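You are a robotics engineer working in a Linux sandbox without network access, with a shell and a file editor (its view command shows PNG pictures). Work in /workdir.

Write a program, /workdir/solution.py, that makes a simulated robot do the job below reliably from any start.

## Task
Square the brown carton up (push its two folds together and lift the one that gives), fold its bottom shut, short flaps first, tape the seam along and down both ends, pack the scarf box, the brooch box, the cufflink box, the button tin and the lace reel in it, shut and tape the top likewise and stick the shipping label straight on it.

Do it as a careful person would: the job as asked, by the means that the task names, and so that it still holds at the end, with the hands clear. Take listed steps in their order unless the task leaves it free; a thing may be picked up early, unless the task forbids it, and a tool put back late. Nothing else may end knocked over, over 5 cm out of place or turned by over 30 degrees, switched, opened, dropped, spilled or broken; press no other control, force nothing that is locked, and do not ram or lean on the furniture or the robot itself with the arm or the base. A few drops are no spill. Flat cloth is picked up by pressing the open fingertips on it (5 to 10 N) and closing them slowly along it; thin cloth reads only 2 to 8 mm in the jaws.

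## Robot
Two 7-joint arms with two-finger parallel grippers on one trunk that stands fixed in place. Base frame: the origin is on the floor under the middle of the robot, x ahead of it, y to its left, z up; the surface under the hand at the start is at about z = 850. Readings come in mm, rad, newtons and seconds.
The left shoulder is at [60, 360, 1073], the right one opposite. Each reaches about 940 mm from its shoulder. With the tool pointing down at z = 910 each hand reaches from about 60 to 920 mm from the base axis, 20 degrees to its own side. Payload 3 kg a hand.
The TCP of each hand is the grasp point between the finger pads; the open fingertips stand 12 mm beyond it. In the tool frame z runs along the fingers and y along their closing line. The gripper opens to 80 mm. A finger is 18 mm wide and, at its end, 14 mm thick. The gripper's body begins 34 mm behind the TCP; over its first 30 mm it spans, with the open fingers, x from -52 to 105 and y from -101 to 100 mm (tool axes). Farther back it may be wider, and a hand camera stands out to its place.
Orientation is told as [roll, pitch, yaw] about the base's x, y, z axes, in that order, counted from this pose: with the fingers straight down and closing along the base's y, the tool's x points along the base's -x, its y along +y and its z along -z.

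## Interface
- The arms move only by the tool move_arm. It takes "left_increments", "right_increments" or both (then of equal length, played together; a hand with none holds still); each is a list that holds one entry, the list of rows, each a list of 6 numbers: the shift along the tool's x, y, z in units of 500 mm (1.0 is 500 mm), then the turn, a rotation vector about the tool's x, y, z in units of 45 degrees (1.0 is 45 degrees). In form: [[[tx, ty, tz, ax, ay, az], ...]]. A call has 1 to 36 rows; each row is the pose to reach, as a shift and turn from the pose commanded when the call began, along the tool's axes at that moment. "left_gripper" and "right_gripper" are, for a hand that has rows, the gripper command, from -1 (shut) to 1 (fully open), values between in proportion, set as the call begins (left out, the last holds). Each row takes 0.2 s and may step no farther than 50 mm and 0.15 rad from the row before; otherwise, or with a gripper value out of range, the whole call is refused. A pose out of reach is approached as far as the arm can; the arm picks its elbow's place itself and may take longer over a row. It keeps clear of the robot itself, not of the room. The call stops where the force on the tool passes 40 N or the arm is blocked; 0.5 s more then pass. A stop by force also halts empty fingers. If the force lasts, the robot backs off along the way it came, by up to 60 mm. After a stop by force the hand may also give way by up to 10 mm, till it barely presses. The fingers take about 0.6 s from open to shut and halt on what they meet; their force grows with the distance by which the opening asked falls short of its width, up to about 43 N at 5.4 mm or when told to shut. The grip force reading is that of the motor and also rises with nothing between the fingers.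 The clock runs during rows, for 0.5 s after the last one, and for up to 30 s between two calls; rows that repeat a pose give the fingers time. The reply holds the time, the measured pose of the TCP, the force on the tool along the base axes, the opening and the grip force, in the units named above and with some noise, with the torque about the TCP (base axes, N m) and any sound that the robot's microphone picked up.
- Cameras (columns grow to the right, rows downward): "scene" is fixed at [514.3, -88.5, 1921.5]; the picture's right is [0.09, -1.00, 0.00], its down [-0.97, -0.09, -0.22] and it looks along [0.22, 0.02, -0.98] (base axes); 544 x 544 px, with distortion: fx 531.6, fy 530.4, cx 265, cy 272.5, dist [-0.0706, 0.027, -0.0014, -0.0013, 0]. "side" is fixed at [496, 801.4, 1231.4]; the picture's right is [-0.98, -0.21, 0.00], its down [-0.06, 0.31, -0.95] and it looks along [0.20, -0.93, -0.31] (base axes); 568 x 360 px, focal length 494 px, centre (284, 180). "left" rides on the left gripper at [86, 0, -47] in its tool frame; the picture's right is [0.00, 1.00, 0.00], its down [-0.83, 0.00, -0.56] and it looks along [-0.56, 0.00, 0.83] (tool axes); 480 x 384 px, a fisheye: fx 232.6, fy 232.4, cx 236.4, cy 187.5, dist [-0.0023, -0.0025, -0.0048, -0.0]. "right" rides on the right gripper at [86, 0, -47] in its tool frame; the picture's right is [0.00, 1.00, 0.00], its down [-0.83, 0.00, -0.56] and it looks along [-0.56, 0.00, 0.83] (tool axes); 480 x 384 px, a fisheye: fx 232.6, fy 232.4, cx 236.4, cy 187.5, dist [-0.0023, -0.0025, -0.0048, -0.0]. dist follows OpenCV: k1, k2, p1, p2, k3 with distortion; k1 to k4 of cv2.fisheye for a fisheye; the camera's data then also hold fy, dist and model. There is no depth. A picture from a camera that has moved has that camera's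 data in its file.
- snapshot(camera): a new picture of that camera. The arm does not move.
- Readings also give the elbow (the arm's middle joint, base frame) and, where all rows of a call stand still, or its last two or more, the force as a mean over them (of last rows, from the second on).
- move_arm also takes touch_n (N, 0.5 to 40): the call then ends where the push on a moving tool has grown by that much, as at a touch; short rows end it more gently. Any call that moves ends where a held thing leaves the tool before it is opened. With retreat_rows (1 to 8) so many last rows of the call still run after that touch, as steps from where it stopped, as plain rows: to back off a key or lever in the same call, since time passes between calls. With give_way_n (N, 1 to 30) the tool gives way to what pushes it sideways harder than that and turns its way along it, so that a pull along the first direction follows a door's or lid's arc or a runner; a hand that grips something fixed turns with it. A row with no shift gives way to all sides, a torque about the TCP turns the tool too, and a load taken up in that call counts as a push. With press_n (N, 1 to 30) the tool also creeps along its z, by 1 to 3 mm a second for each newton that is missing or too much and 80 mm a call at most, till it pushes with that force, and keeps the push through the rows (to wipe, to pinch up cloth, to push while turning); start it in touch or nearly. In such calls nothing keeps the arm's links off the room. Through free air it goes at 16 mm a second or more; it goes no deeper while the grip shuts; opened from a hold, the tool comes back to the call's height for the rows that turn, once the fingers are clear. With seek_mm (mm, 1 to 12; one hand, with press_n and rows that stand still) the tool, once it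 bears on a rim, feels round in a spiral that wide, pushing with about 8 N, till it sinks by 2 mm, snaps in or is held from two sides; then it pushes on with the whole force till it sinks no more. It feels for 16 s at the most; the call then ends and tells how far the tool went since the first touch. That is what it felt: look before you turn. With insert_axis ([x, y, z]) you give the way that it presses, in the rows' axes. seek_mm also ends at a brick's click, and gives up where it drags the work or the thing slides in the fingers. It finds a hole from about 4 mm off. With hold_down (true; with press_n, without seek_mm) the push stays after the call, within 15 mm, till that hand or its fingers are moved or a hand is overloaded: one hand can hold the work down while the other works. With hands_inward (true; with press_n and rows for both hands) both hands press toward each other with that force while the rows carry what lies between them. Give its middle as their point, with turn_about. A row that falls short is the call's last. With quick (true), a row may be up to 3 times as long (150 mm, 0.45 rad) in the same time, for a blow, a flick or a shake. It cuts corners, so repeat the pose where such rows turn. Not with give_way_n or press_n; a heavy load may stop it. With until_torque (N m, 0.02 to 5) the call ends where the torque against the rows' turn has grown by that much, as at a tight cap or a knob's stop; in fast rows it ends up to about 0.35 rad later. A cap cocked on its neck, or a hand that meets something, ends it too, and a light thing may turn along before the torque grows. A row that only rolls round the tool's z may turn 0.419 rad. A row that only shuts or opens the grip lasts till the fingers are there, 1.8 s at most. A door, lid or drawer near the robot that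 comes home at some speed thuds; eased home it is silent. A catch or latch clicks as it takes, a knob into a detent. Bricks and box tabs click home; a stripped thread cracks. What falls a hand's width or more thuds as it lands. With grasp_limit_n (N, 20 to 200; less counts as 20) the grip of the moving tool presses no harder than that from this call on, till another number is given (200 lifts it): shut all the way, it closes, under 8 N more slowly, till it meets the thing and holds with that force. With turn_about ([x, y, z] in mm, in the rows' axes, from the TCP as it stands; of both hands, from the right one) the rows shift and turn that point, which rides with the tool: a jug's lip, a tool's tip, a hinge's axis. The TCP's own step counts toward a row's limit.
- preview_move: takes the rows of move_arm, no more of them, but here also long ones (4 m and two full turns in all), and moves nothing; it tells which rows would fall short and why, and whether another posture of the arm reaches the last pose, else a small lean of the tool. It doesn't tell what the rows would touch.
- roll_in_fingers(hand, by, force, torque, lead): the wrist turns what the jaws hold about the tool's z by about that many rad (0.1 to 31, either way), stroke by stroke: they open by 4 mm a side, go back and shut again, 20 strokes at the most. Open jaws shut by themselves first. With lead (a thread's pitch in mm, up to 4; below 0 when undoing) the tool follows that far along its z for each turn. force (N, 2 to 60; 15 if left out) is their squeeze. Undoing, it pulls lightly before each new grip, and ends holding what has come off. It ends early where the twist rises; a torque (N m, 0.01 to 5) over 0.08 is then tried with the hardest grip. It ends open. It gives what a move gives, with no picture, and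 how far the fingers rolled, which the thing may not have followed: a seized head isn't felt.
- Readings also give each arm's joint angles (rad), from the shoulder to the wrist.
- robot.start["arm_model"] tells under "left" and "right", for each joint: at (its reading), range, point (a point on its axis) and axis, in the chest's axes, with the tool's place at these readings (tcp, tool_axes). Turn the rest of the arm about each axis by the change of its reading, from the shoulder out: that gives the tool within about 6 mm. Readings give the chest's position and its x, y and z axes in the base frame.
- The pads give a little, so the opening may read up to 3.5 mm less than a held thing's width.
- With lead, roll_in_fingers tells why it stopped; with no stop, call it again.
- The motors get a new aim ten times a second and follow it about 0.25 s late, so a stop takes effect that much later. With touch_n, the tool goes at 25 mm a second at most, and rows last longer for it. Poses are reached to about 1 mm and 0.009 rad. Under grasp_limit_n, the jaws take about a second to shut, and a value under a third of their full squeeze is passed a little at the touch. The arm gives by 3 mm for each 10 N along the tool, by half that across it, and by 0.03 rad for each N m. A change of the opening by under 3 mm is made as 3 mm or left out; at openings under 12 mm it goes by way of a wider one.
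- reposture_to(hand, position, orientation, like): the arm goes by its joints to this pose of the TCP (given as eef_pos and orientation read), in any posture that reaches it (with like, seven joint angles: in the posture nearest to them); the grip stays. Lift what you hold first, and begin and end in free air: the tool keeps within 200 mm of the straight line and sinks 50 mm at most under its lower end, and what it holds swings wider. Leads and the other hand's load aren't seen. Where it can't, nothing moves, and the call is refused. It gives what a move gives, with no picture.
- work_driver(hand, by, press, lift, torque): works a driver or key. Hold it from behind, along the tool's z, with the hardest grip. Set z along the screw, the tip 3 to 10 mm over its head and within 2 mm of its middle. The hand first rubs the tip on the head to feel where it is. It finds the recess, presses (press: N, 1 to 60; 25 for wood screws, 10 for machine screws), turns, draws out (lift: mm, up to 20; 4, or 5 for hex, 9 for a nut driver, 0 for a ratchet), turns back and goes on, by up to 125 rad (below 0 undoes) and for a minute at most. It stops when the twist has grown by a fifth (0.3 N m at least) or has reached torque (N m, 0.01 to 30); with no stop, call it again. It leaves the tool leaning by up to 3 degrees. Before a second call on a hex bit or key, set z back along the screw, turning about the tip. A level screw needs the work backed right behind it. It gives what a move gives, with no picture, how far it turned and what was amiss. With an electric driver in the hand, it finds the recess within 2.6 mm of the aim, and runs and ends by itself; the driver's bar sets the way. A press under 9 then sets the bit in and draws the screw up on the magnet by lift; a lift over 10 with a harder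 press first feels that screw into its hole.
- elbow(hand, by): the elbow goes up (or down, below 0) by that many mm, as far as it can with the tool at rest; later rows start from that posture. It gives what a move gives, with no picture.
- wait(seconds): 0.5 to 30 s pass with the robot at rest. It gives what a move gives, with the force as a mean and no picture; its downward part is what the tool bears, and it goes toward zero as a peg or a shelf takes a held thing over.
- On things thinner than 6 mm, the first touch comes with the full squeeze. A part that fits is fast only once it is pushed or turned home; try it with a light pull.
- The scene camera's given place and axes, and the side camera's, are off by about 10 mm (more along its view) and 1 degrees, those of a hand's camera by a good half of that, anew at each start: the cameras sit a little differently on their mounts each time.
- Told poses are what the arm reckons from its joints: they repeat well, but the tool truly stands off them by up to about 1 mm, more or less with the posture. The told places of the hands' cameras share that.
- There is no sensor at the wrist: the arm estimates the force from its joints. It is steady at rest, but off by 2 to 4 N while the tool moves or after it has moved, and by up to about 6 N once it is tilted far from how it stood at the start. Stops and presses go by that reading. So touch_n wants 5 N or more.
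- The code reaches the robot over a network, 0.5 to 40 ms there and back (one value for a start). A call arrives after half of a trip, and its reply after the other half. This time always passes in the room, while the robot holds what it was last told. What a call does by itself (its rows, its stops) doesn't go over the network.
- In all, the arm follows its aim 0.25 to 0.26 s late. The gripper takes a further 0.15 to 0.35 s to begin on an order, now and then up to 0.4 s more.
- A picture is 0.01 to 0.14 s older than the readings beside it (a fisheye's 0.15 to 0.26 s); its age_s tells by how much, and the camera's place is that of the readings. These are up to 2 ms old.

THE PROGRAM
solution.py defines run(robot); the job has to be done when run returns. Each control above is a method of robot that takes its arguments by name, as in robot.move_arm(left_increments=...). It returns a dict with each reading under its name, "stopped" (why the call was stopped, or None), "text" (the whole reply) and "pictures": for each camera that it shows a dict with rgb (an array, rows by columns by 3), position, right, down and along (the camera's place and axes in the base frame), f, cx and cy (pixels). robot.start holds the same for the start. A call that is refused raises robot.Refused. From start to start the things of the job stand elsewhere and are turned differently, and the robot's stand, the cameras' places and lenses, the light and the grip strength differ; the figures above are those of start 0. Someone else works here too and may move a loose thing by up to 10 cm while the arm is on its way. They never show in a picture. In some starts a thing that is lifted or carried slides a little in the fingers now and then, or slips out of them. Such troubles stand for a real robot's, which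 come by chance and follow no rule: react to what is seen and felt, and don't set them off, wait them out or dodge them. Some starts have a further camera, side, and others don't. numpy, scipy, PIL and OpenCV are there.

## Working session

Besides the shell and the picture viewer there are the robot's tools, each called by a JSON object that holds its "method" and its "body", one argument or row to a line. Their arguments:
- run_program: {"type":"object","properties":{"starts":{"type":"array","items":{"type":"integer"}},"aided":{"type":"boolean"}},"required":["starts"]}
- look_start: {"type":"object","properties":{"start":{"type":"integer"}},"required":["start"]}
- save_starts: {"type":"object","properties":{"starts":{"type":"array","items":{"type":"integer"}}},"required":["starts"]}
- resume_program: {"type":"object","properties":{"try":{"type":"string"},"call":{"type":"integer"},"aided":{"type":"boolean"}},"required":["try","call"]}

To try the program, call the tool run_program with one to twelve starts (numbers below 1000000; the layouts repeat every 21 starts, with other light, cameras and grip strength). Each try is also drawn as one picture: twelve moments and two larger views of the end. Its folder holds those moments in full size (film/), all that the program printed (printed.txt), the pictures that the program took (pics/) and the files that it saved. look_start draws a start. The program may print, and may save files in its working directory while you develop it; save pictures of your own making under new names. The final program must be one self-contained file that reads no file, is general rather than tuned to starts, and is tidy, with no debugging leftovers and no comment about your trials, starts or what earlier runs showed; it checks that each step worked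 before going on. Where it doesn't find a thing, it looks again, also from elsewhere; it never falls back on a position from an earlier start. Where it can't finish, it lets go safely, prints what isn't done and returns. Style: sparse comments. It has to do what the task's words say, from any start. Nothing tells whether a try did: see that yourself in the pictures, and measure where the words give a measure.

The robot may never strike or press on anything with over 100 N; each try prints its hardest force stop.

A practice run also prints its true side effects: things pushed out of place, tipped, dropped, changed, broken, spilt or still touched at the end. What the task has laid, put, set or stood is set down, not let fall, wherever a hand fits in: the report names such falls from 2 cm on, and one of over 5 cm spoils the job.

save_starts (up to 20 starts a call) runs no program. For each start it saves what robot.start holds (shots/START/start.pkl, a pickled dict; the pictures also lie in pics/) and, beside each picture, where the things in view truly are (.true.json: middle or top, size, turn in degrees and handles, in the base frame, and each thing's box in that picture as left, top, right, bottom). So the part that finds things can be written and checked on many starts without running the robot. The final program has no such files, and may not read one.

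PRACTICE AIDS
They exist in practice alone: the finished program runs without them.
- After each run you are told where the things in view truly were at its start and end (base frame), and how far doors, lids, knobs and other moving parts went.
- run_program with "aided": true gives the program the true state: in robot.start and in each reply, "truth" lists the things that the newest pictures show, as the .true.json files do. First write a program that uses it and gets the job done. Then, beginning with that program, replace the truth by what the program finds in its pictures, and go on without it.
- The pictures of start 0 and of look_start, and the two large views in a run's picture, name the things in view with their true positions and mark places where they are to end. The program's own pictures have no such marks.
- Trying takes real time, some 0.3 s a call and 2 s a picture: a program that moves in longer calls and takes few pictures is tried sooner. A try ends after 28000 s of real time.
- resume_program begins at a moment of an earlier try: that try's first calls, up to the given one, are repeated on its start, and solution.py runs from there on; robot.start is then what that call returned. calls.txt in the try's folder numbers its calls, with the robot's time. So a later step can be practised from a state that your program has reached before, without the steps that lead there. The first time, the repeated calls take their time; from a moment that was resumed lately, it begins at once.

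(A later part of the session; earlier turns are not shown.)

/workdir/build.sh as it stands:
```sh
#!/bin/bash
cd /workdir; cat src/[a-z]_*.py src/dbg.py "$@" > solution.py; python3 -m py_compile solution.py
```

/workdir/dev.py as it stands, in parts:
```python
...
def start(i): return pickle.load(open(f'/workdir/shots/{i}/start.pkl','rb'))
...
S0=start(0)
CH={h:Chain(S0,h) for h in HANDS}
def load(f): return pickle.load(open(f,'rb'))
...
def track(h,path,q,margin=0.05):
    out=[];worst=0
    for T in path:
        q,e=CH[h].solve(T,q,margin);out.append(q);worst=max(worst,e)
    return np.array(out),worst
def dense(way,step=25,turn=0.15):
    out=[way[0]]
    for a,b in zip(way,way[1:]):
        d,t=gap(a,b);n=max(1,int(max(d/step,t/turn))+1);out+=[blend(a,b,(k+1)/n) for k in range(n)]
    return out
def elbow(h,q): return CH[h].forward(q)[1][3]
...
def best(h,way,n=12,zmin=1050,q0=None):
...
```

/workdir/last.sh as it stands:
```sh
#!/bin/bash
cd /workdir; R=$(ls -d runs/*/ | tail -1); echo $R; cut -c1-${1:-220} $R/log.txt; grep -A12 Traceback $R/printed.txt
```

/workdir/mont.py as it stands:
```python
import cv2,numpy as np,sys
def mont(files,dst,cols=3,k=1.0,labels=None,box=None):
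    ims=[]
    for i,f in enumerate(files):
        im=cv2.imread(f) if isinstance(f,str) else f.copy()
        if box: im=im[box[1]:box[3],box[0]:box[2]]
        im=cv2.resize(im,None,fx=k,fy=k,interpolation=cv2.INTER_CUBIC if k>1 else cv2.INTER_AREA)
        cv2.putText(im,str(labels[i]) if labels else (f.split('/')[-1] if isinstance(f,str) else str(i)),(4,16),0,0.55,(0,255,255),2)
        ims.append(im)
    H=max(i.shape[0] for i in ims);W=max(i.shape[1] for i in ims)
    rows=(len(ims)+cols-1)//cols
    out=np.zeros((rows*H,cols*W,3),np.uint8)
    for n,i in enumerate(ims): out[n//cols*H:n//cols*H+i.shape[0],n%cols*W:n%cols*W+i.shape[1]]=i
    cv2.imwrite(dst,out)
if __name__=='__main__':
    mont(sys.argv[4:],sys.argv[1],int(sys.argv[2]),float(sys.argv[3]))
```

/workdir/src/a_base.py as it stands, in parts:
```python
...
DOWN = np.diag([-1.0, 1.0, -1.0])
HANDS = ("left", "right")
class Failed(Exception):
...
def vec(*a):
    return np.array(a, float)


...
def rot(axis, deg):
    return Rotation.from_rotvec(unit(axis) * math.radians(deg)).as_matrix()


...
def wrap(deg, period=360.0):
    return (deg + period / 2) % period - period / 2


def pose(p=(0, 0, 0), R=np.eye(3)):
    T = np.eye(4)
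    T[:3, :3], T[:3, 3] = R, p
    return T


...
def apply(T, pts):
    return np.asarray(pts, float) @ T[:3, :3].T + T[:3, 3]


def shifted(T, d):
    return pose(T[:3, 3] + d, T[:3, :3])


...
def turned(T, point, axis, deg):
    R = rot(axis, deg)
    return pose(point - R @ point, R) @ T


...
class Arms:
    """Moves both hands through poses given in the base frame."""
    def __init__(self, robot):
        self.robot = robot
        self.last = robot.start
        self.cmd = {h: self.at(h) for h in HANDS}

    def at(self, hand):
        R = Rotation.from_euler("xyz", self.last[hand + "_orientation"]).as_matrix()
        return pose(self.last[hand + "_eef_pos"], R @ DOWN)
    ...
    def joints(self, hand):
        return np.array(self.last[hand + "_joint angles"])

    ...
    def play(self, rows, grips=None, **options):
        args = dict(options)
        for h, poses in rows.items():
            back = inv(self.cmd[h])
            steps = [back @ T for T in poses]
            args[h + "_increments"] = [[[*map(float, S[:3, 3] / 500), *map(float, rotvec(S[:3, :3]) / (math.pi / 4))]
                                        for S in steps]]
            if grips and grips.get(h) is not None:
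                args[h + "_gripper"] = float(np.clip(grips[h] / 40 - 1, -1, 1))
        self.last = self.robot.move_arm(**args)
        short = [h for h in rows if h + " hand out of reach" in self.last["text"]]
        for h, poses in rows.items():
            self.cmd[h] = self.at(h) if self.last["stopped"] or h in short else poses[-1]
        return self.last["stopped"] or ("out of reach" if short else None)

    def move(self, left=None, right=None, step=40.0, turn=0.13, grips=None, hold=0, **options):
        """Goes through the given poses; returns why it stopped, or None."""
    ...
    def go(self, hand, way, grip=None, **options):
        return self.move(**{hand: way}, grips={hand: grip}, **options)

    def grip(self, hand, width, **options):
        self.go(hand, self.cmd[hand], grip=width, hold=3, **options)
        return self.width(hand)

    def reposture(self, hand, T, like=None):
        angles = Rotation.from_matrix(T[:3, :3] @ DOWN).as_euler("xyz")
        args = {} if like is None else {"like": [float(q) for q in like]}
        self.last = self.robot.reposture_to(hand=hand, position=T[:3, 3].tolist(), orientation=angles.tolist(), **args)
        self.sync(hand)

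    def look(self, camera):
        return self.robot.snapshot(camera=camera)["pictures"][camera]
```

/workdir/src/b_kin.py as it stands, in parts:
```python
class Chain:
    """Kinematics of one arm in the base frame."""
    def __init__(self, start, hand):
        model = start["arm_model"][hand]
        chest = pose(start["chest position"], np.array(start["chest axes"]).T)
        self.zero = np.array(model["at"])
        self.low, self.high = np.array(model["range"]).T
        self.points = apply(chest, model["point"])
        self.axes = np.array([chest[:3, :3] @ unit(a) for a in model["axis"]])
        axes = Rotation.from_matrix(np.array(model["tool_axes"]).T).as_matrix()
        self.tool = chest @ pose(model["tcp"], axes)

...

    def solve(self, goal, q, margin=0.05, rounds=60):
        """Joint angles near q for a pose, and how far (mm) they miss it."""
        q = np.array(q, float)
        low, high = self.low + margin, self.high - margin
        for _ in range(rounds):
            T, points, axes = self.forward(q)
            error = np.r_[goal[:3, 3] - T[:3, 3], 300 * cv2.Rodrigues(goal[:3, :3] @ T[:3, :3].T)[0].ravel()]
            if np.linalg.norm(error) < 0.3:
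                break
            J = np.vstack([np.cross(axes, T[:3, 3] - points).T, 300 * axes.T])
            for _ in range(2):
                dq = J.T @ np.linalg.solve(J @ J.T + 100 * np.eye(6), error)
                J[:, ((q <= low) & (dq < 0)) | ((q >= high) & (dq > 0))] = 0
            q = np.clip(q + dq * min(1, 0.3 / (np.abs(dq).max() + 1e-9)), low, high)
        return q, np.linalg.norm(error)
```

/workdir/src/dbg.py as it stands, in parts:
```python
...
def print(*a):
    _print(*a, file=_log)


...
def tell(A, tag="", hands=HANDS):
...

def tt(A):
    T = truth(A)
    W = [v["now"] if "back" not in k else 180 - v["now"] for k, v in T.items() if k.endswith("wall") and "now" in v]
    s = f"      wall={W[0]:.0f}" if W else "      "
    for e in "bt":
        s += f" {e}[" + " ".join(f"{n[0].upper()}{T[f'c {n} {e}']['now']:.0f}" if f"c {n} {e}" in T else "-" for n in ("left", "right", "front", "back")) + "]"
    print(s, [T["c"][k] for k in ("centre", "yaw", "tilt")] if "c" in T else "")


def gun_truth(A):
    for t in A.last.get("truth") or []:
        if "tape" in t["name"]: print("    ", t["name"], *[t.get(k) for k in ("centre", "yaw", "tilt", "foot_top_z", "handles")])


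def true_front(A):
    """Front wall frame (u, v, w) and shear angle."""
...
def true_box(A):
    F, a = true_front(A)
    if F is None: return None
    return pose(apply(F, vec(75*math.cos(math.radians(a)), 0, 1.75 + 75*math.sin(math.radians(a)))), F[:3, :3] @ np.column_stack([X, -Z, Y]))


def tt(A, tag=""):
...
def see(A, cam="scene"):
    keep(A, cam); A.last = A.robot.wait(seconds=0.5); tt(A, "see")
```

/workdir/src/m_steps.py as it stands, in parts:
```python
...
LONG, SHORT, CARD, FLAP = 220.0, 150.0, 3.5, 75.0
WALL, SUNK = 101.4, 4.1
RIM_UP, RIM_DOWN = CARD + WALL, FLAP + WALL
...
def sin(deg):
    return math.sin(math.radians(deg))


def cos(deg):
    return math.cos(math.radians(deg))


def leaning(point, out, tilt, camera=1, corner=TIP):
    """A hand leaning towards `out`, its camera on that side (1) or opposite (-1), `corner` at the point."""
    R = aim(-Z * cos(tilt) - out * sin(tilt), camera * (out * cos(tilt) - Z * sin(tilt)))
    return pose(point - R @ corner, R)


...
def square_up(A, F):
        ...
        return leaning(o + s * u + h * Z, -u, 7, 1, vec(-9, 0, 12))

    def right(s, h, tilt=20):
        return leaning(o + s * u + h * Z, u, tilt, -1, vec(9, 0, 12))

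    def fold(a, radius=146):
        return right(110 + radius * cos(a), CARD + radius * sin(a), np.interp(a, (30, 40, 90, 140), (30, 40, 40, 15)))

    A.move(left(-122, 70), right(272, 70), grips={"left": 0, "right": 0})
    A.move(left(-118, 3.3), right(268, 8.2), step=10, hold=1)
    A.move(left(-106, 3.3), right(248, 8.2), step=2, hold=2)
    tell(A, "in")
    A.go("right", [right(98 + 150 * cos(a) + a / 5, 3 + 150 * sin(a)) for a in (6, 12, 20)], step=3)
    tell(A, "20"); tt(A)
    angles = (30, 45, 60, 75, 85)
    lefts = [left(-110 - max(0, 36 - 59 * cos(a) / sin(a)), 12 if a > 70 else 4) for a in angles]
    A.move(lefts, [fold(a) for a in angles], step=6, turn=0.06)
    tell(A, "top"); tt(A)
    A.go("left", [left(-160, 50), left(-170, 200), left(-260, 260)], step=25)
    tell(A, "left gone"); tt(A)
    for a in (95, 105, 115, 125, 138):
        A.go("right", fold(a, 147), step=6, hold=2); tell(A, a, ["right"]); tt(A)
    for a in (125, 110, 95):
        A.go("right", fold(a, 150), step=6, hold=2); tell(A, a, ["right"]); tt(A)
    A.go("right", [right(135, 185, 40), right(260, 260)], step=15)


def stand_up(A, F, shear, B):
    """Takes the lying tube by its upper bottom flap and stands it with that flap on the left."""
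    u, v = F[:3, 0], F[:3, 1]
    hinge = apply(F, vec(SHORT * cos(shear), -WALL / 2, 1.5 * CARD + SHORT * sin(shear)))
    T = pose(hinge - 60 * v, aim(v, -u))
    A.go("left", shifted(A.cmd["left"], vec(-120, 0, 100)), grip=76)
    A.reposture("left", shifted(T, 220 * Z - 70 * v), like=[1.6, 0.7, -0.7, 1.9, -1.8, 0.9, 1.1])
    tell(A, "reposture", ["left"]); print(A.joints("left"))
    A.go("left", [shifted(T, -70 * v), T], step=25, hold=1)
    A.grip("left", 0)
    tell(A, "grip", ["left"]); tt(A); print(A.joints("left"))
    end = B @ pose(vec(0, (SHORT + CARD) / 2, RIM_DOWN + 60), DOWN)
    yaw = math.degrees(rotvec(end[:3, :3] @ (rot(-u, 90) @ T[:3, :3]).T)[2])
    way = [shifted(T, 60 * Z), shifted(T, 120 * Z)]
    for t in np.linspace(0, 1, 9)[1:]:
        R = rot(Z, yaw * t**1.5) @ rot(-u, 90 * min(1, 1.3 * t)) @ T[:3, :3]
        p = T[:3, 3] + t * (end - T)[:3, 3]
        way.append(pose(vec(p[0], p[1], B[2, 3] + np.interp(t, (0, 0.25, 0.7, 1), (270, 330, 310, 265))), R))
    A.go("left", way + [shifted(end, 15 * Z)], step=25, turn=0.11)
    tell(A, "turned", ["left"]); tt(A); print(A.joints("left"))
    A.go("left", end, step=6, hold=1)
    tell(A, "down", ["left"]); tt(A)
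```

```bash
cd /workdir && cat > /tmp/ik2.py <<'E'
exec(open('/workdir/dev.py').read())
def meet(point, normal, R, width=0):
    c = -np.tanh(4*(normal @ R))
    return pose(point - R @ vec(9*c[0], (14+width/2)*c[1], 12), R)
def lean(out, tilt, camera=1): return leaning(vec(0,0,0), out, tilt, camera)[:3,:3]
for cx,cy in ((705,-40),(705,-60),(640,-60)):
  for yaw in (-20,-10,0,20):
    B=pose(vec(cx,cy,850),rot(Z,yaw)); bx,by=B[:3,0],B[:3,1]
    H=176
    way=[]
    for a in (46,70,90,115,138):
        n=lambda a: -bx*sin(a)+by*cos(a)
        p=apply(B,vec(-113-120*cos(a),75-120*sin(a),H+12))
        way.append(meet(p,n(a),lean(n(max(a,90)),50)))
    print(cx,cy,yaw,'shear',best('right',way,q0=S0['right_joint angles']))
    if yaw>0: continue
    def flap(o,half,th,r,R,inner=False,s=0):
        n=o*cos(th)+Z*sin(th); e=Z*cos(th)-o*sin(th)
        return meet(B[:3,3]+o*half+H*Z+r*e+(0 if inner else 3.5)*n+s*bx,-n if inner else n,R)
    R=lean(-bx,22,-1)
    print('   far',best('right',[shifted(flap(bx,110,-20,55,R),40*Z)]+[flap(bx,110,t,r,R) for t,r in ((-20,55),(30,50),(70,40),(120,35))],n=6))
    R=lean(-bx,40,1)
    print('   near',best('left',[flap(-bx,110,t,r,R) for t,r in ((-20,55),(30,50),(70,40),(120,35))],q0=S0['left_joint angles']))
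    for h,s in (('left',1),('right',-1)):
        R=lean(s*by,18,1)
        print('   splay',h,best(h,[flap(s*by,75,t,55,R,True) for t in (15,-40,-90)],q0=S0[h+'_joint angles']))
    print('   hold',best('left',[pose(apply(B,vec(0,30,H+z)),rot(Z,yaw-90)@DOWN) for z in (100,10)],q0=S0['left_joint angles']))
E
python3 /tmp/ik2.py
```

```text
705 -40 -20 shear miss   0 margin 0.06 j7 maxdq 0.22 [ 0.3  0.1  0.7  2.1 -1.2  1.   2. ][-0.1  0.3  0.4  2.  -1.6 -0.   1.4]
   far miss   0 margin 0.24 j4 maxdq 0.17 [ 0.3  0.9  0.3  0.7 -0.5  1.3 -2.3][ 0.2  0.6  0.3  1.4 -0.6  0.9 -2. ]
   near miss   0 margin 0.76 j4 maxdq 0.08 [-0.   0.   0.6  2.3 -0.7  0.2  0.8][ 0.1  0.3  0.5  2.  -1.   0.3  1.1]
   splay left miss   0 margin 0.57 j4 maxdq 0.05 [ 0.3  0.7  0.2  1.   0.2  1.4 -1.5][ 0.2  0.7  0.2  1.2  0.2  1.3 -1.6]
   splay right miss   0 margin 1.09 j4 maxdq 0.05 [ 0.2  0.3  0.2  1.7  0.2  1.  -1. ][ 0.1  0.2  0.1  1.9  0.3  0.8 -1.1]
   hold miss   0 margin 0.23 j4 maxdq 0.14 [ 0.4  0.8  0.3  0.7 -0.2  1.6 -1.3][ 0.3  0.8  0.3  1.1 -0.2  1.3 -1.3]
705 -40 -10 shear miss   0 margin 0.14 j7 maxdq 0.60 [ 0.  -0.   0.8  2.3 -1.3  0.7  1.9][-0.4  0.4  0.7  2.  -1.2 -0.1  0.8]
   far miss   0 margin 0.05 j4 maxdq 0.22 [ 0.4  1.   0.1  0.5 -0.3  1.3 -2.5][ 0.4  0.6  0.1  1.4 -0.3  0.8 -2.3]
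   near miss   0 margin 0.73 j7 maxdq 0.08 [-0.1  0.   0.7  2.2 -0.9  0.4  1.2][ 0.   0.3  0.6  2.  -1.2  0.5  1.3]
   splay left miss   0 margin 0.75 j4 maxdq 0.05 [ 0.3  0.6  0.2  1.2  0.2  1.3 -1.4][ 0.2  0.6  0.2  1.4  0.2  1.2 -1.5]
   splay right miss   0 margin 1.14 j4 maxdq 0.05 [ 0.2  0.3  0.2  1.6  0.3  1.  -1.2][ 0.1  0.3  0.1  1.8  0.3  0.9 -1.3]
   hold miss   0 margin 0.33 j4 maxdq 0.11 [ 0.4  0.8  0.3  0.8 -0.2  1.6 -1.2][ 0.3  0.7  0.3  1.1 -0.2  1.3 -1.1]
705 -40 0 shear miss   0 margin 0.22 j7 maxdq 0.60 [-0.4 -0.2  1.   2.5 -1.3  0.3  1.8][-0.7  0.7  1.1  2.  -1.2  0.1  0.4]
   far none
   near miss   0 margin 0.56 j7 maxdq 0.07 [-0.   0.1  0.8  2.1 -1.   0.6  1.4][ 0.   0.4  0.7  1.9 -1.2  0.7  1.5]
   splay left miss   0 margin 0.89 j4 maxdq 0.05 [ 0.3  0.5  0.2  1.4  0.2  1.2 -1.2][ 0.2  0.4  0.2  1.6  0.3  1.  -1.3]
   splay right miss   0 margin 1.04 j4 maxdq 0.04 [ 0.2  0.4  0.2  1.5  0.3  1.1 -1.3][ 0.1  0.4  0.1  1.7  0.3  1.  -1.5]
   hold miss   0 margin 0.39 j4 maxdq 0.10 [ 0.4  0.7  0.3  0.9 -0.2  1.6 -1. ][ 0.3  0.7  0.3  1.2 -0.2  1.3 -1. ]
705 -40 20 shear miss 195 margin 0.05 j1 maxdq 0.77 [-0.5 -0.3  1.   2.8 -0.1 -0.3  0.4][-2.8 -0.4  2.8  1.8 -1.8 -0.5  1.1]
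705 -60 -20 shear miss   0 margin 0.07 j7 maxdq 0.23 [ 0.2  0.1  0.7  2.2 -1.2  1.   2. ][-0.1  0.3  0.4  2.  -1.6 -0.1  1.4]
   far miss   0 margin 0.37 j4 maxdq 0.15 [ 0.2  0.8  0.3  0.8 -0.5  1.3 -2.3][ 0.2  0.6  0.3  1.4 -0.6  0.9 -2.1]
   near miss   0 margin 0.81 j4 maxdq 0.08 [ 0.   0.   0.6  2.2 -0.7  0.3  0.9][ 0.1  0.3  0.5  2.  -1.   0.3  1.1]
   splay left miss   0 margin 0.49 j4 maxdq 0.06 [ 0.3  0.7  0.2  1.   0.2  1.4 -1.5][ 0.2  0.7  0.2  1.1  0.2  1.3 -1.6]
   splay right miss   0 margin 1.07 j4 maxdq 0.05 [ 0.2  0.3  0.1  1.7  0.3  1.  -1. ][ 0.1  0.2  0.1  2.   0.3  0.8 -1.2]
   hold miss   4 margin 0.05 j4 maxdq 0.16 [ 0.5  0.9  0.   0.5 -0.   1.7 -1.4][ 0.5  0.8  0.   1.  -0.   1.4 -1.4]
705 -60 -10 shear miss   0 margin 0.15 j7 maxdq 0.65 [-0.  -0.1  0.8  2.4 -1.2  0.6  1.9][-0.5  0.5  0.8  2.1 -1.3 -0.1  0.8]
   far miss   0 margin 0.27 j4 maxdq 0.19 [ 0.2  0.9  0.3  0.7 -0.5  1.3 -2.5][ 0.1  0.6  0.4  1.4 -0.6  0.9 -2.2]
   near miss   0 margin 0.72 j7 maxdq 0.07 [-0.   0.1  0.7  2.1 -0.9  0.5  1.2][ 0.1  0.4  0.6  1.9 -1.2  0.5  1.4]
   splay left miss   0 margin 0.69 j4 maxdq 0.05 [ 0.3  0.6  0.2  1.2  0.2  1.3 -1.3][ 0.2  0.6  0.2  1.4  0.2  1.2 -1.5]
   splay right miss   0 margin 1.17 j4 maxdq 0.05 [ 0.2  0.3  0.1  1.6  0.3  1.1 -1.2][ 0.1  0.3  0.1  1.8  0.3  0.9 -1.4]
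   hold miss   0 margin 0.07 j4 maxdq 0.23 [ 0.5  0.9  0.3  0.5 -0.2  1.7 -1.2][ 0.4  0.8  0.3  1.  -0.2  1.4 -1.1]
705 -60 0 shear miss   0 margin 0.22 j7 maxdq 0.50 [-0.5 -0.4  1.1  2.5 -1.2  0.2  1.8][-0.8  0.8  1.2  2.1 -1.2  0.1  0.3]
   far miss   0 margin 0.17 j4 maxdq 0.23 [ 0.3  0.9  0.4  0.6 -0.5  1.3 -2.6][ 0.1  0.6  0.4  1.5 -0.5  0.8 -2.4]
   near miss   0 margin 0.56 j7 maxdq 0.06 [ 0.   0.2  0.8  2.  -1.   0.7  1.5][ 0.1  0.4  0.7  1.9 -1.2  0.7  1.5]
   splay left miss   0 margin 0.84 j4 maxdq 0.05 [ 0.3  0.5  0.2  1.3  0.2  1.2 -1.2][ 0.2  0.5  0.2  1.5  0.2  1.  -1.3]
   splay right miss   0 margin 1.07 j4 maxdq 0.04 [ 0.2  0.4  0.2  1.5  0.3  1.1 -1.4][ 0.1  0.4  0.1  1.7  0.3  1.  -1.5]
   hold miss   0 margin 0.23 j4 maxdq 0.14 [ 0.4  0.8  0.3  0.7 -0.2  1.6 -1. ][ 0.4  0.8  0.3  1.1 -0.2  1.3 -0.9]
705 -60 20 shear miss   0 margin 0.23 j6 maxdq 0.38 [-0.3 -0.3  0.8  2.8 -0.1 -0.3  0.3][-0.9  0.9  1.3  2.1 -0.4  0.3 -0.8]
640 -60 -20 shear miss   0 margin 0.05 j7 maxdq 0.17 [-0.1 -0.1  1.   2.3 -1.1  0.9  2. ][-0.3  0.2  0.7  2.1 -2.  -0.   1.8]
   far miss   0 margin 0.88 j4 maxdq 0.09 [ 0.2  0.5  0.2  1.3 -0.4  1.1 -2.2][ 0.3  0.4  0.2  1.7 -0.5  0.8 -2. ]
   near miss   0 margin 0.62 j4 maxdq 0.19 [-0.2 -0.2  0.8  2.4 -0.5  0.2  0.8][-0.2  0.3  0.9  2.1 -1.2  0.4  1.3]
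   splay left miss   0 margin 0.94 j4 maxdq 0.04 [ 0.3  0.5  0.2  1.4  0.2  1.2 -1.5][ 0.2  0.5  0.2  1.5  0.3  1.2 -1.6]
   splay right miss   0 margin 0.84 j4 maxdq 0.05 [ 0.3  0.1  0.1  2.   0.3  0.9 -1. ][ 0.2  0.   0.1  2.2  0.4  0.8 -1.2]
   hold miss   0 margin 0.72 j4 maxdq 0.06 [ 0.4  0.5  0.3  1.2 -0.2  1.4 -1.3][ 0.4  0.6  0.3  1.4 -0.2  1.2 -1.2]
640 -60 -10 shear miss   0 margin 0.11 j7 maxdq 0.26 [-0.2 -0.4  1.   2.5 -0.9  0.5  1.8][-0.5  0.3  0.9  2.1 -2.  -0.1  1.6]
   far miss   0 margin 0.84 j4 maxdq 0.11 [ 0.2  0.5  0.2  1.3 -0.4  1.  -2.4][ 0.2  0.4  0.2  1.8 -0.5  0.7 -2.2]
   near miss   0 margin 0.57 j7 maxdq 0.15 [-0.3 -0.1  1.   2.3 -0.7  0.4  1.2][-0.3  0.3  1.   2.1 -1.3  0.6  1.5]
   splay left miss   0 margin 1.06 j4 maxdq 0.04 [ 0.3  0.4  0.2  1.5  0.3  1.1 -1.3][ 0.2  0.4  0.2  1.7  0.3  1.  -1.5]
   splay right miss   0 margin 0.95 j4 maxdq 0.04 [ 0.2  0.1  0.1  1.9  0.3  1.  -1.2][ 0.2  0.1  0.1  2.1  0.4  0.9 -1.4]
   hold miss   0 margin 0.76 j4 maxdq 0.06 [ 0.4  0.5  0.3  1.2 -0.1  1.4 -1.1][ 0.4  0.5  0.3  1.4 -0.2  1.2 -1.1]
640 -60 0 shear miss   6 margin 0.05 j3 maxdq 0.62 [-0.3 -0.6  1.   2.7 -0.7  0.1  1.5][-2.7 -0.3  2.8  2.1 -1.6 -0.5  1.2]
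   far miss   0 margin 0.81 j4 maxdq 0.12 [ 0.2  0.5  0.3  1.3 -0.3  1.  -2.6][ 0.2  0.4  0.2  1.8 -0.4  0.7 -2.4]
   near miss   0 margin 0.43 j7 maxdq 0.11 [-0.3  0.   1.1  2.2 -0.9  0.7  1.5][-0.2  0.4  1.   2.  -1.3  0.8  1.7]
   splay left miss   0 margin 1.16 j4 maxdq 0.05 [ 0.3  0.3  0.2  1.6  0.2  1.  -1.2][ 0.3  0.3  0.2  1.8  0.3  0.9 -1.3]
   splay right miss   0 margin 1.07 j4 maxdq 0.04 [ 0.2  0.2  0.1  1.8  0.3  1.1 -1.4][ 0.2  0.2  0.1  2.   0.4  1.  -1.6]
   hold miss   0 margin 0.79 j4 maxdq 0.06 [ 0.4  0.5  0.3  1.3 -0.1  1.4 -0.9][ 0.4  0.5  0.3  1.5 -0.2  1.2 -0.9]
640 -60 20 shear miss   8 margin 0.05 j5 maxdq 0.59 [-0.  -0.4  0.6  3.  -0.1 -0.3  0.4][-0.6  0.7  1.   1.7 -2.8 -0.5  1.9]
```

```bash
cd /workdir && python3 - <<'E'
s=open('/workdir/src/m_steps.py').read()
i=s.index('    def fold(a, radius'); j=s.index('def stand_up')
s=s[:i]+'''    A.move(left(-122, 70), right(272, 70), grips={"left": 0, "right": 0})
    A.move(left(-118, 3.3), right(268, 8.2), step=10, hold=1)
    A.move(left(-106, 3.3), right(248, 8.2), step=2, hold=2)
    tell(A, "in")
    A.go("right", [right(98 + 150 * cos(a) + a / 5, 3 + 150 * sin(a)) for a in (6, 12, 20)], step=3)
    tell(A, "20"); tt(A)
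    angles = (30, 45, 60, 75, 90, 106)
    lefts = [left(-110 - max(0, 36 - 59 * cos(a) / sin(a)), 12 if a > 70 else 4) for a in angles]
    rights = [right(110 + 146 * cos(a), CARD + 146 * sin(a), min(40, a)) for a in angles]
    A.move(lefts, rights, step=6, turn=0.06, hold=4)
    tell(A, "top"); tt(A)
    A.move(lefts[:1:-1], rights[:1:-1], step=8)
    A.move([left(-115, 12), left(-135, 40), left(-150, 200)], [right(215, 140, 40), right(250, 170, 40), right(280, 240)], step=15)


'''+s[j:]+'''

def meet(point, normal, R):
    """The shut hand with axes R, its fingertips touching a surface at the point."""
    side = -np.tanh(4 * normal @ R)
    return pose(point - R @ vec(9 * side[0], 14 * side[1], 12), R)


def on_flap(B, rim, out, angle, radius, along=0.0):
    """Point and normal on the outside of the flap on the side `out` (carton axes), folded inwards by the angle."""
    hinge = out * vec(LONG, SHORT, 0) / 2 + (rim - SUNK * abs(out[0])) * Z + along * np.cross(Z, out)
    normal = out * cos(angle) + Z * sin(angle)
    return apply(B, hinge + radius * (Z * cos(angle) - out * sin(angle)) + CARD * normal), B[:3, :3] @ normal


def flap_grip(B, rim, side, x, angle, shear=90.0, radius=60.0):
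    hinge = vec(x, SHORT / 2, rim) + (side < 0) * vec(-SHORT * cos(shear), -SHORT * sin(shear), 0)
    return B @ turned(pose(hinge + vec(0, side * CARD / 2, radius), DOWN), hinge, X, side * angle)


def splay(A, B, rim, xs):
    def both(angle, radius=60.0):
        return [flap_grip(B, rim, side, x, angle, radius=radius) for side, x in zip((1, -1), xs)]

    A.move(*zip(*[both(a) for a in (-30, -45, -58, -68)]), turn=0.08, hold=3)
    tell(A, "splayed"); tt(A)
    A.move(*zip(*[both(a) for a in (-52, -36)]), turn=0.08)
    A.move(*both(-36), grips={"left": 40, "right": 40}, hold=3)
    A.move(*both(-36, 120), step=15)
    tell(A, "let go"); tt(A)


def set_square(A, B):
    x = -60
    T = flap_grip(B, RIM_DOWN, -1, x, 0, 52)
    A.go("right", [shifted(T, vec(0, -100, 90)), shifted(T, 50 * Z)], grip=76)
    A.go("right", T, step=15, hold=1)
    A.grip("right", 0)
    tell(A, "both"); tt(A)
    plan = [(-15, 52), (-30, 52)] + [(-30, a) for a in (65, 80, 95, 110, 125, 138)]
    A.move(*zip(*[(flap_grip(B, RIM_DOWN, 1, 0, f), flap_grip(B, RIM_DOWN, -1, x, f, a)) for f, a in plan]), step=12, turn=0.08, hold=3)
    tell(A, "sheared"); tt(A)
    A.go("right", [flap_grip(B, RIM_DOWN, -1, x, -30, a) for a in (125, 110, 100, 90)], step=12)
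    tell(A, "square"); tt(A)
    splay(A, B, RIM_DOWN, (0, x))


def fold_short(A, B, rim):
    ahead = B[:3, 0]
    near, far = leaning(0, -ahead, 40)[:3, :3], leaning(0, -ahead, 22, -1)[:3, :3]

    def both(angle, radius, lift=0):
        return [shifted(meet(*on_flap(B, rim, out, angle, radius), R), lift * Z) for out, R in ((-X, near), (X, far))]

    left, right = both(-28, 62, 50)
    A.move([shifted(left, 90 * B[:3, 1] + 20 * Z), left], [shifted(right, -110 * B[:3, 1] - 40 * ahead + 20 * Z), right], grips={"left": 0, "right": 0})
    tell(A, "above"); print(A.joints("left"), A.joints("right"))
    A.move(*both(-28, 62), step=15)
    for a, r in ((0, 58), (20, 55), (45, 48), (70, 42), (95, 38), (120, 36)):
        A.move(*both(a, r), step=5, hold=2); tell(A, a); tt(A)
    A.move(*zip(both(90, 38), both(60, 42), both(45, 50, 40)), step=8, hold=1)
    tell(A, "off"); tt(A)
'''
open('/workdir/src/m_steps.py','w').write(s)
E
cat > exp/e8.py <<'E'


def flat(A):
    F0 = true_front(A)[0]
    return pose(vec(*F0[:2, 3], 850), rot(Z, math.degrees(math.atan2(F0[1, 0], F0[0, 0]))))


def box(A):
    T = true_box(A)
    yaw = wrap(math.degrees(math.atan2(T[1, 0], T[0, 0])), 180)
    return pose(vec(*T[:2, 3], 850), rot(Z, yaw))


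def run(robot):
    A = Arms(robot)
    see(A)
    edge = 585
    F = flat(A)
    square_up(A, F); see(A)
    B = pose(vec(edge + 115, -40, 850), rot(Z, -20))
    stand_up(A, flat(A), true_front(A)[1], B); see(A)
    set_square(A, B); see(A)
    fold_short(A, box(A), RIM_DOWN); see(A)
E
sed -i 's/^def tt(A):/def tt0(A):/' src/dbg.py; ./build.sh exp/e8.py
```

```text
(no output)
```

{"method": "resume_program", "body": {
  "try": "018_start2",
  "call": 7,
  "aided": true
}}

```text
start 2: the program ran to its end; ended at 102 s after 43 calls; force stops 0; side effects: none; picture: runs/025_start2/film.png
truly, at the start (base frame, mm): brown carton middle [715.0, -15.0, 852.0], turned -95.0 degrees; scarf box middle [686.0, 278.0, 872.0], turned 83.0 degrees; brown carton inside top [671.0, -11.0, 928.0], turned -95.0 degrees; brooch box middle [765.0, 220.0, 871.0], turned 83.0 degrees; cufflink box middle [776.0, 315.0, 873.0], turned 83.0 degrees; button tin middle [847.0, 210.0, 873.0], turned 83.0 degrees; lace reel middle [859.0, 305.0, 873.0], turned 83.0 degrees; shipping label middle [984.0, -318.0, 925.0], turned -89.0 degrees; brown carton back bottom flap middle [615.0, -157.0, 861.0], turned to 0.0 degrees (shut 90.0, open 0.0); brown carton right bottom flap middle [616.0, -192.0, 854.0], turned to -0.0 degrees (shut 90.0, open 0.0); brown carton back wall middle [703.0, -164.0, 861.0], turned to 178.0 degrees (shut 90.0, open 0.0); brown carton right wall middle [701.0, -199.0, 854.0], turned to 2.0 degrees (shut 90.0, open 0.0); brown carton front bottom flap middle [627.0, -8.0, 852.0], turned to 0.0 degrees (shut 90.0, open 0.0); brown carton left bottom flap middle [633.0, 27.0, 858.0], turned to 0.0 degrees (shut 90.0, open 0.0);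 brown carton back top flap middle [792.0, -171.0, 861.0], turned to 0.0 degrees (shut 90.0, open 0.0); brown carton left wall middle [718.0, 20.0, 858.0], turned to 2.0 degrees (shut 90.0, open 0.0)
truly, at the end (base frame, mm): brown carton middle [616.0, 107.0, 943.0], turned -23.0 degrees; scarf box middle [687.0, 280.0, 872.0], turned 83.0 degrees; brown carton inside top [635.0, 151.0, 868.0], turned -23.0 degrees; brooch box middle [765.0, 220.0, 871.0], turned 83.0 degrees; cufflink box middle [776.0, 315.0, 873.0], turned 83.0 degrees; button tin middle [847.0, 210.0, 873.0], turned 83.0 degrees; lace reel middle [859.0, 305.0, 873.0], turned 83.0 degrees; shipping label middle [984.0, -318.0, 925.0], turned -89.0 degrees; brown carton front bottom flap middle [651.0, 188.0, 947.0], turned to -0.4 degrees (shut 90.0, open 0.0); brown carton left bottom flap middle [605.0, 206.0, 901.0], turned to 0.1 degrees (shut 90.0, open 0.0); brown carton left wall middle [572.0, 128.0, 897.0], turned to 34.2 degrees (shut 90.0, open 0.0); brown carton front top flap middle [581.0, 26.0, 939.0], turned to 0.4 degrees (shut 90.0, open 0.0); brown carton right top flap middle [742.0, -38.0, 897.0], turned to -0.0 degrees (shut 90.0, open 0.0); brown carton left top flap middle [538.0, 50.0, 893.0], turned to -0.0 degrees (shut 90.0, open 0.0); brown carton right wall middle [776.0, 40.0, 900.0], turned to 34.2 degrees (shut 90.0, open 0.0); brown carton right bottom flap middle [809.0, 118.0, 904.0], turned to -0.2 degrees (shut 90.0, open 0.0)
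truly, parts that move: brown carton back bottom flap turns from 90 (shut) to 0 (open) degrees: 0 at the start, -6.4 to 2.2 on the way, 2.2 at the end; brown carton right bottom flap turns from 90 (shut) to 0 (open) degrees: -0 at the start, -0.2 to -0 on the way, -0.2 at the end; brown carton back wall turns from 90 (shut) to 0 (open) degrees: 178 at the start, 79.5 to 178 on the way, 145.8 at the end; brown carton right wall turns from 90 (shut) to 0 (open) degrees: 2 at the start, 2 to 34.2 on the way, 34.2 at the end; brown carton front bottom flap turns from 90 (shut) to 0 (open) degrees: 0 at the start, -0.4 to 0.3 on the way, -0.4 at the end; brown carton left bottom flap turns from 90 (shut) to 0 (open) degrees: 0 at the start, 0 to 0.1 on the way, 0.1 at the end; brown carton back top flap turns from 90 (shut) to 0 (open) degrees: 0 at the start, -1.1 to 1.9 on the way, 1.9 at the end; brown carton left wall turns from 90 (shut) to 0 (open) degrees: 2 at the start, 2 to 100.5 on the way, 34.2 at the end
```

```bash
cd /workdir && ./last.sh
```

```text
runs/025_start2/
      see wall=2 b[L0 R-0 F0 B0] t[- - F0 B0] at [ 724.7 -119.   856.4] yaw -90.1 v[100   0   1]
[in] t=20.3 | l [727  79 864] e7.3/0.01 F[-0.1 13.   2.9] w0.0 | r [ 725 -312  867] e7.5/0.01 F[ -1.5 -13.1  -1.1] w0.0
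[20] t=24.2 | l [727  78 865] e6.2/0.01 F[ 0.7 11.1  2.5] w0.0 | r [ 725 -305  914] e5.6/0.01 F[-1.3 -9.4 -0.4] w0.0
       wall=20 b[L0 R-0 F0 B0] t[L0 - F0 -] at [ 726.5 -112.5  879.9] yaw -90.0 v[100   0   0]
[top] t=33.6 | l [727 136 873] e6.9/0.03 F[ 0.9 12.   0.2] w0.0 | r [ 726 -133 1008] e11.3/0.01 F[-2.9 -6.1 15. ] w0.0
       wall=100 b[L0 R-0 - B0] t[L0 - - B0] at [725.8 -21.9 927.4] yaw -90.0 v[100   0   0]
      see wall=43 b[L0 R-0 - B0] t[L0 - - B0] at [725.4 -98.4 904.7] yaw -89.9 v[100   0   0]
[reposture] t=47.9 | l [ 545 -154 1178] e0.0/0.00 F[ 1.1 -2.7  1.1] w75.8
[ 1.8  0.3 -0.9  1.9 -1.7  0.9  0.7]
[grip] t=53.3 | l [ 614 -153  958] e0.6/0.00 F[ 1.8 -1.5  0. ] w3.4
       wall=43 b[L0 R-0 F0 B-0] t[- - F0 B0] at [725.3 -98.5 904.8] yaw -89.8 v[100   0   0]
[ 1.5  0.9 -0.8  1.7 -1.7  0.8  1.1]
[turned] t=60.0 | l [ 725   33 1101] e1.6/0.01 F[ 0.3 -1.4  1.1] w3.4
       wall=56 b[L0 R-0 F0 B-2] t[- - - B0] at [664.3 -11.2 987.4] yaw -19.8 v[   1    3 -100]
[ 0.7  0.7 -0.4  1.   0.3  1.5  0. ]
[down] t=61.4 | l [ 726   32 1088] e1.5/0.00 F[1.8 0.  4.6] w3.4
       wall=54 b[L0 R-0 F0 B-0] t[- - F0 B-0] at [663.  -12.6 976.4] yaw -19.6 v[   0    0 -100]
      see wall=54 b[L0 R-0 F0 B-0] t[- - F0 B-0] at [663.  -12.6 976.4] yaw -19.6 v[   0    0 -100]
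[both] t=67.5 | l [ 725   32 1088] e1.6/0.00 F[1.1 0.1 5.9] w3.4 | r [ 563 -154 1166] e0.2/0.00 F[-0.2  0.3  0.2] w0.0
       wall=54 b[L0 R-0 F0 B-0] t[- - F0 B-0] at [662.5 -12.6 976.4] yaw -19.7 v[   0    0 -100]
[sheared] t=76.8 | l [ 736   61 1077] e1.2/0.00 F[ 1.7 -0.5 -1.2] w3.4 | r [ 728 -111 1078] e0.6/0.00 F[-2.6  1.6 -1.5] w0.0
       wall=52 b[L0 R-0 F0 B-2] t[- - F0 B-1] at [ 655.5  -25.5 1007.2] yaw -19.8 v[-16 -43 -89]
[square] t=79.9 | l [ 736   60 1077] e1.1/0.00 F[ 2.1 -1.2 -0.3] w3.4 | r [ 607 -120 1077] e0.8/0.00 F[-0.7  2.6 -1.1] w0.0
       wall=52 b[L0 R-0 F0 B-2] t[L0 - F0 -] at [ 655.5  -25.5 1007.1] yaw -19.8 v[-16 -43 -89]
[splayed] t=83.2 | l [ 744   84 1047] e0.9/0.00 F[ 1.6 -2.3  0.8] w3.4 | r [ 598 -143 1048] e0.8/0.01 F[-2.6  6.1 -1.9] w0.0
       wall=42 b[- R-0 F0 B-6] t[L0 - F0 B-1] at [ 648.9  -16.  1043.6] yaw -19.7 v[-29 -82 -49]
[let go] t=88.4 | l [ 749   98 1122] e1.8/0.00 F[ 0.6 -1.3 -0.7] w40.5 | r [ 593 -158 1122] e0.6/0.01 F[-1.5  2.2 -3.6] w40.1
       wall=34 b[L0 R-0 F-0 B2] t[- - F0 B2] at [673.5  84.3 898.7] yaw -23.4 v[-40 -92  -4]
      see wall=34 b[L0 R-0 F-0 B2] t[- R-0 F0 -] at [673.6  84.3 898.8] yaw -23.3 v[-40 -92  -4]
[above] t=95.0 | l [ 625  185 1140] e103.7/0.31 F[ 0.8 -1.9  0. ] w0.0 | r [ 678  -94 1146] e0.0/0.00 F[-1.3  1.  -1.5] w0.0 // right hand out of reach, approached as far as the arm can: row 16 (row 16: joint 7 at its en
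[ 0.6 -0.1 -0.3  2.2  0.4  0.7 -0.4] [-1.5 -1.3  1.3  1.9  1.5  1.1  2.1]
[0] t=96.4 | l [ 625  185 1136] e100.5/0.31 F[ 1.1 -1.6  0.5] w0.0 | r [ 678  -94 1146] e0.0/0.00 F[-1.5  0.8 -1.5] w0.0 // right hand out of reach, approached as far as the arm can: row 1 (row 1: joint 7 at its end (1 i
       wall=34 b[L0 R-0 F-0 -] t[L-0 R-0 F0 B2] at [673.6  84.2 898.6] yaw -23.3 v[-40 -92  -4]
[20] t=97.2 | l [ 625  185 1136] e96.6/0.31 F[ 1.1 -1.7  0.4] w0.0 | r [ 678  -94 1146] e0.0/0.00 F[-1.4  0.7 -1.7] w0.0 // right hand out of reach, approached as far as the arm can: row 1 (row 1: joint 7 at its end (1 i
       wall=34 b[L0 R-0 F-0 -] t[L-0 R-0 F0 B2] at [673.6  84.2 898.6] yaw -23.3 v[-40 -92  -4]
[45] t=97.9 | l [ 626  184 1135] e100.6/0.31 F[ 0.8 -1.4  1.1] w0.0 | r [ 678  -94 1146] e0.0/0.00 F[-1.3  0.8 -1.7] w0.0 // right hand out of reach, approached as far as the arm can: row 1 (row 1: joint 7 at its end (1 
       wall=34 b[L0 R-0 F-0 -] t[L-0 R-0 F0 B2] at [673.6  84.2 898.6] yaw -23.3 v[-40 -92  -4]
[70] t=98.6 | l [ 626  184 1135] e109.0/0.31 F[ 0.7 -1.4  1.2] w0.0 | r [ 678  -94 1146] e0.0/0.00 F[-1.3  0.8 -1.6] w0.0 // right hand out of reach, approached as far as the arm can: row 1 (row 1: joint 7 at its end (1 
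       wall=34 b[L0 R-0 F-0 -] t[L-0 R-0 F0 B2] at [673.6  84.2 898.6] yaw -23.3 v[-40 -92  -4]
[95] t=99.3 | l [ 626  184 1134] e120.1/0.31 F[ 0.6 -1.4  1. ] w0.0 | r [ 678  -94 1146] e0.0/0.00 F[-1.3  0.9 -1.6] w0.0 // right hand out of reach, approached as far as the arm can: row 1 (row 1: joint 7 at its end (1 
       wall=34 b[L0 R-0 F-0 -] t[L-0 R-0 F0 B2] at [673.6  84.2 898.6] yaw -23.3 v[-40 -92  -4]
[120] t=100.0 | l [ 626  184 1134] e131.6/0.31 F[ 0.5 -1.4  1.1] w0.0 | r [ 678  -94 1146] e0.0/0.00 F[-1.3  0.9 -1.6] w0.0 // right hand out of reach, approached as far as the arm can: row 1 (row 1: joint 7 at its end (
       wall=34 b[L0 R-0 F-0 -] t[L-0 R-0 F0 B2] at [673.6  84.2 898.6] yaw -23.3 v[-40 -92  -4]
[off] t=100.7 | l [ 626  184 1134] e77.6/0.31 F[ 0.6 -1.4  1. ] w0.0 | r [ 678  -94 1146] e0.0/0.00 F[-1.3  0.9 -1.7] w0.0 // right hand out of reach, approached as far as the arm can: row 1 (row 1: joint 7 at its end (1
       wall=34 b[L0 R-0 F-0 -] t[L-0 R-0 F0 B2] at [673.6  84.2 898.6] yaw -23.3 v[-40 -92  -4]
      see wall=34 b[L0 R-0 F-0 -] t[L-0 R-0 F0 -] at [673.6  84.2 898.7] yaw -23.3 v[-40 -92  -4]
```

```bash
cd /workdir && sed -n 18,34p runs/025_start2/calls.txt; python3 - <<'E'
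exec(open('/workdir/dev.py').read())
for f in sorted(glob.glob('runs/025_start2/p*.pkl')):
    s=load(f)['state']; print(f, s['clock'], np.array(s['left_joint angles']), np.array(s['right_joint angles']), s['right_eef_pos'], s['right_elbow'], s['left_elbow'])
print(CH['right'].low, CH['right'].high)
E
python3 mont.py v/a.png 3 0.8 runs/025_start2/film/0[5-7]*.png
```

```text
18 41.7 s snapshot
19 42.7 s wait
20 44.0 s move_arm
21 47.9 s reposture_to
22 51.0 s move_arm
23 53.3 s move_arm
24 60.0 s move_arm
25 61.4 s move_arm
26 61.4 s snapshot
27 62.4 s wait
28 64.7 s move_arm
29 65.4 s move_arm
30 67.5 s move_arm
31 75.2 s move_arm
32 76.8 s move_arm
33 79.9 s move_arm
34 83.2 s move_arm
runs/025_start2/p01_scene.pkl 10.1 [-0.81 -0.41 -0.01  2.41 -0.01  1.14 -0.82] [ 0.2   0.6   0.13  1.57 -0.09  0.97  0.37] [724.6, -145.3, 931.7] [300.1, -299.9, 1286.0] [24.0, 322.8, 1395.0]
runs/025_start2/p02_scene.pkl 41.6 [-0.07  0.55  0.51  1.41 -0.15  1.2  -1.14] [-0.04  0.36 -0.01  1.53  0.37  1.29  1.41] [724.4, -336.4, 1098.4] [246.9, -370.0, 1340.1] [287.9, 335.0, 1306.1]
runs/025_start2/p03_scene.pkl 61.4 [ 0.69  0.7  -0.39  1.04  0.25  1.44  0.01] [-0.04  0.36 -0.01  1.53  0.37  1.29  1.41] [724.2, -336.1, 1098.5] [246.9, -370.0, 1340.1] [283.2, 217.1, 1264.1]
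runs/025_start2/p04_scene.pkl 88.4 [ 0.31  0.7  -0.2   0.99  0.74  1.59 -0.23] [ 0.16 -0.12  0.09  2.2   0.74  0.83  0.15] [593.3, -158.1, 1122.1] [102.1, -344.9, 1395.9] [318.0, 294.1, 1262.1]
runs/025_start2/p05_scene.pkl 100.7 [ 0.57 -0.1  -0.3   2.17  0.4   0.66 -0.39] [-1.46 -1.31  1.3   1.91  1.54  1.15  2.07] [677.6, -94.2, 1145.9] [105.1, -53.0, 1175.1] [111.0, 356.0, 1396.1]
[-2.86 -1.73 -2.86  0.47 -2.86 -0.58 -3.65] [2.86 1.73 2.86 3.04 2.86 3.12 2.08]
```

View /workdir/v/a.png

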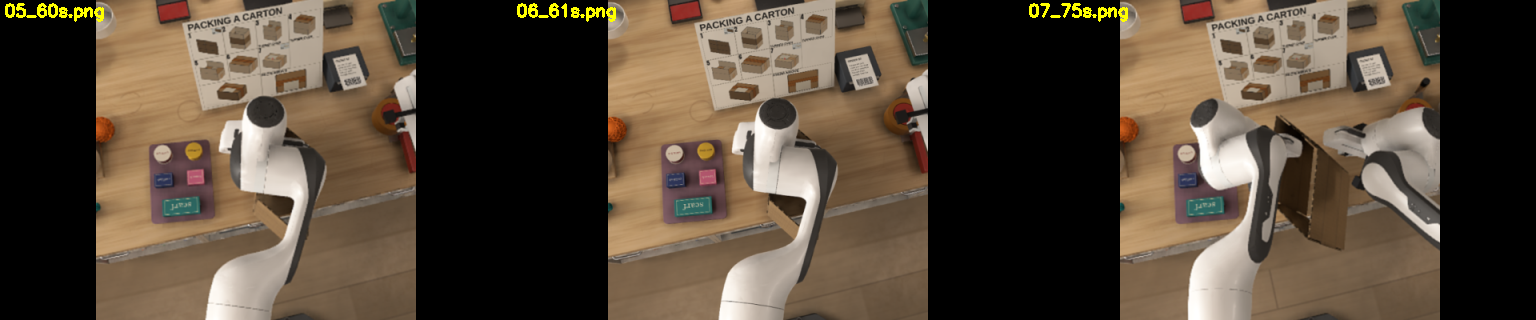

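```bash
cd /workdir && python3 - <<'E'
s=open('/workdir/src/b_kin.py').read()
s=s.replace('''        self.low, self.high = np.array(model["range"]).T
''','''        self.low, self.high = np.array(model["range"]).T
        self.low[3] = max(self.low[3], 0.47)
''')
s=s.replace("def solve(self, goal, q, margin=0.05, rounds=60):","def solve(self, goal, q, margin=0.05, rounds=60, held=()):")
s=s.replace("            for _ in range(2):\n","            J[:, list(held)] = 0\n            for _ in range(2):\n")
s+='''
    def elbow_out(self, goal, swivel=0.7):
        tries = [self.solve(goal, (0, 0.3, swivel, 1.8, 0, 1.2, roll), held=[2]) for roll in (-0.8, -2.8, 1.2)]
        return min(tries, key=lambda t: round(t[1]))[0]
'''
open('/workdir/src/b_kin.py','w').write(s)
s=open('/workdir/src/a_base.py').read()
s=s.replace('''        self.cmd = {h: self.at(h) for h in HANDS}

    def at''','''        self.cmd = {h: self.at(h) for h in HANDS}
        self.chain = {h: Chain(robot.start, h) for h in HANDS}

    def at''')
s=s.replace('''        return self.last["stopped"] or ("out of reach" if short else None)''','''        if short:
            raise Failed(next(line for line in self.last["text"].split("\\n") if "out of reach" in line))
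        return self.last["stopped"]''')
s=s.replace('''    def look(self, camera):''','''    def ready(self, hand, T):
        """Rises clear of the table and takes the pose with the elbow out."""
        if self.cmd[hand][2, 3] < 1150:
            here = self.cmd[hand][:3, 3]
            back = min(0, 620 - here[0])
            self.go(hand, [shifted(self.cmd[hand], vec(back * k, 0, (1160 - here[2]) * h)) for k, h in ((0.3, 0.6), (1, 1))])
        self.reposture(hand, T, self.chain[hand].elbow_out(T))

    def look(self, camera):''')
open('/workdir/src/a_base.py','w').write(s)
s=open('/workdir/src/dbg.py').read()
i=s.index('def tt0(A)'); j=s.index('def gun_truth')
s=s[:i]+s[j:]
s+='''

def box(A):
    T = true_box(A)
    yaw = wrap(math.degrees(math.atan2(T[1, 0], T[0, 0])), 180)
    return pose(vec(*T[:2, 3], 850), rot(Z, yaw))


def flat(A):
    F0 = true_front(A)[0]
    return pose(vec(*F0[:2, 3], 850), rot(Z, math.degrees(math.atan2(F0[1, 0], F0[0, 0]))))


def run(robot):
    if "arm_model" not in robot.start:
        robot.start = {**{k: v for k, v in pickle.load(open("/workdir/shots/2/start.pkl", "rb")).items() if k in ("arm_model", "chest position", "chest axes")}, **robot.start}
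    A = Arms(robot)
    try:
        main(A)
    except (Failed, robot.Refused) as e:
        import traceback
        print("FAILED", [f"{f.name}:{f.lineno}" for f in traceback.extract_tb(e.__traceback__)][1:-1], str(e)[:400])
        tell(A, "fail"); print(A.joints("left"), A.joints("right"))
        see(A)
'''
open('/workdir/src/dbg.py','w').write(s)
E
python3 - <<'E'
exec(open('/workdir/dev.py').read())
import pickle
print([k for k in load('/workdir/runs/025_start2/p02_scene.pkl')['state']])
for h,y in (('left',230),('right',-270)):
  for sw in (0.3,0.7,1.1):
    for yaw in (0,):
        T=pose(vec(560,y,1220),rot(Z,yaw)@DOWN); q=CH[h].elbow_out(T,sw); print(h,sw,yaw,q,elbow(h,q))
        for p in ((725,30,1090),):
            T2=pose(vec(p[0],p[1] if h=='left' else -110,p[2]),DOWN); Q,w=track(h,dense([T,T2]),q); print('     ->',Q[-1],elbow(h,Q[-1]),w)
E
```

```text
['stopped', 'text', 'clock', 'left_eef_pos', 'left_orientation', 'left_force', 'left_torque', 'left_grip_width', 'left_grasp_force', 'left_joint angles', 'left_elbow', 'right_eef_pos', 'right_orientation', 'right_force', 'right_torque', 'right_grip_width', 'right_grasp_force', 'right_joint angles', 'right_elbow', "left joints allow a turn about the tool's z of", "right joints allow a turn about the tool's z of", 'chest position', 'chest axes', 'truth']
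left 0.3 0 [-0.07 -0.15  0.3   1.85  0.04  1.44  0.22] [  92.68  337.98 1397.17]
     -> [ 0.24  0.71  0.38  1.02 -0.25  1.45  0.56] [ 309.14  268.27 1263.08] 0.05455670209513391
left 0.7 0 [-0.52 -0.19  0.7   1.85  0.12  1.44  0.16] [  88.14  314.98 1395.21]
     -> [ 0.06  0.79  0.72  1.01 -0.49  1.5   0.66] [ 323.79  289.7  1252.12] 0.059275159258577965
left 1.1 0 [-1.05 -0.38  1.1   1.84  0.34  1.49 -0.01] [  82.75  251.61 1380.19]
     -> [-2.19 -0.86  2.21  1.    0.65  1.54  0.21] [ 272.22  177.78 1241.44] 0.24382899193959445
right 0.3 0 [-0.15 -0.18  0.3   1.88  0.05  1.43  0.14] [  85.14 -339.16 1397.97]
     -> [ 0.08  0.55  0.4   1.28 -0.21  1.35  0.47] [ 288.08 -310.32 1301.65] 0.25482141316528883
right 0.7 0 [-0.61 -0.23  0.7   1.88  0.15  1.44  0.06] [  82.34 -310.62 1395.08]
     -> [-0.17  0.65  0.77  1.26 -0.44  1.4   0.58] [ 304.43 -342.12 1289.13] 0.01568575955912863
right 1.1 0 [-1.55 -0.94  1.1   1.81  0.83  1.79 -0.46] [ 129.13 -124.94 1289.04]
     -> [-2.01 -1.08  1.63  1.21  1.09  1.68 -0.09] [ 255.   -140.29 1216.05] 0.028385936383762553
```

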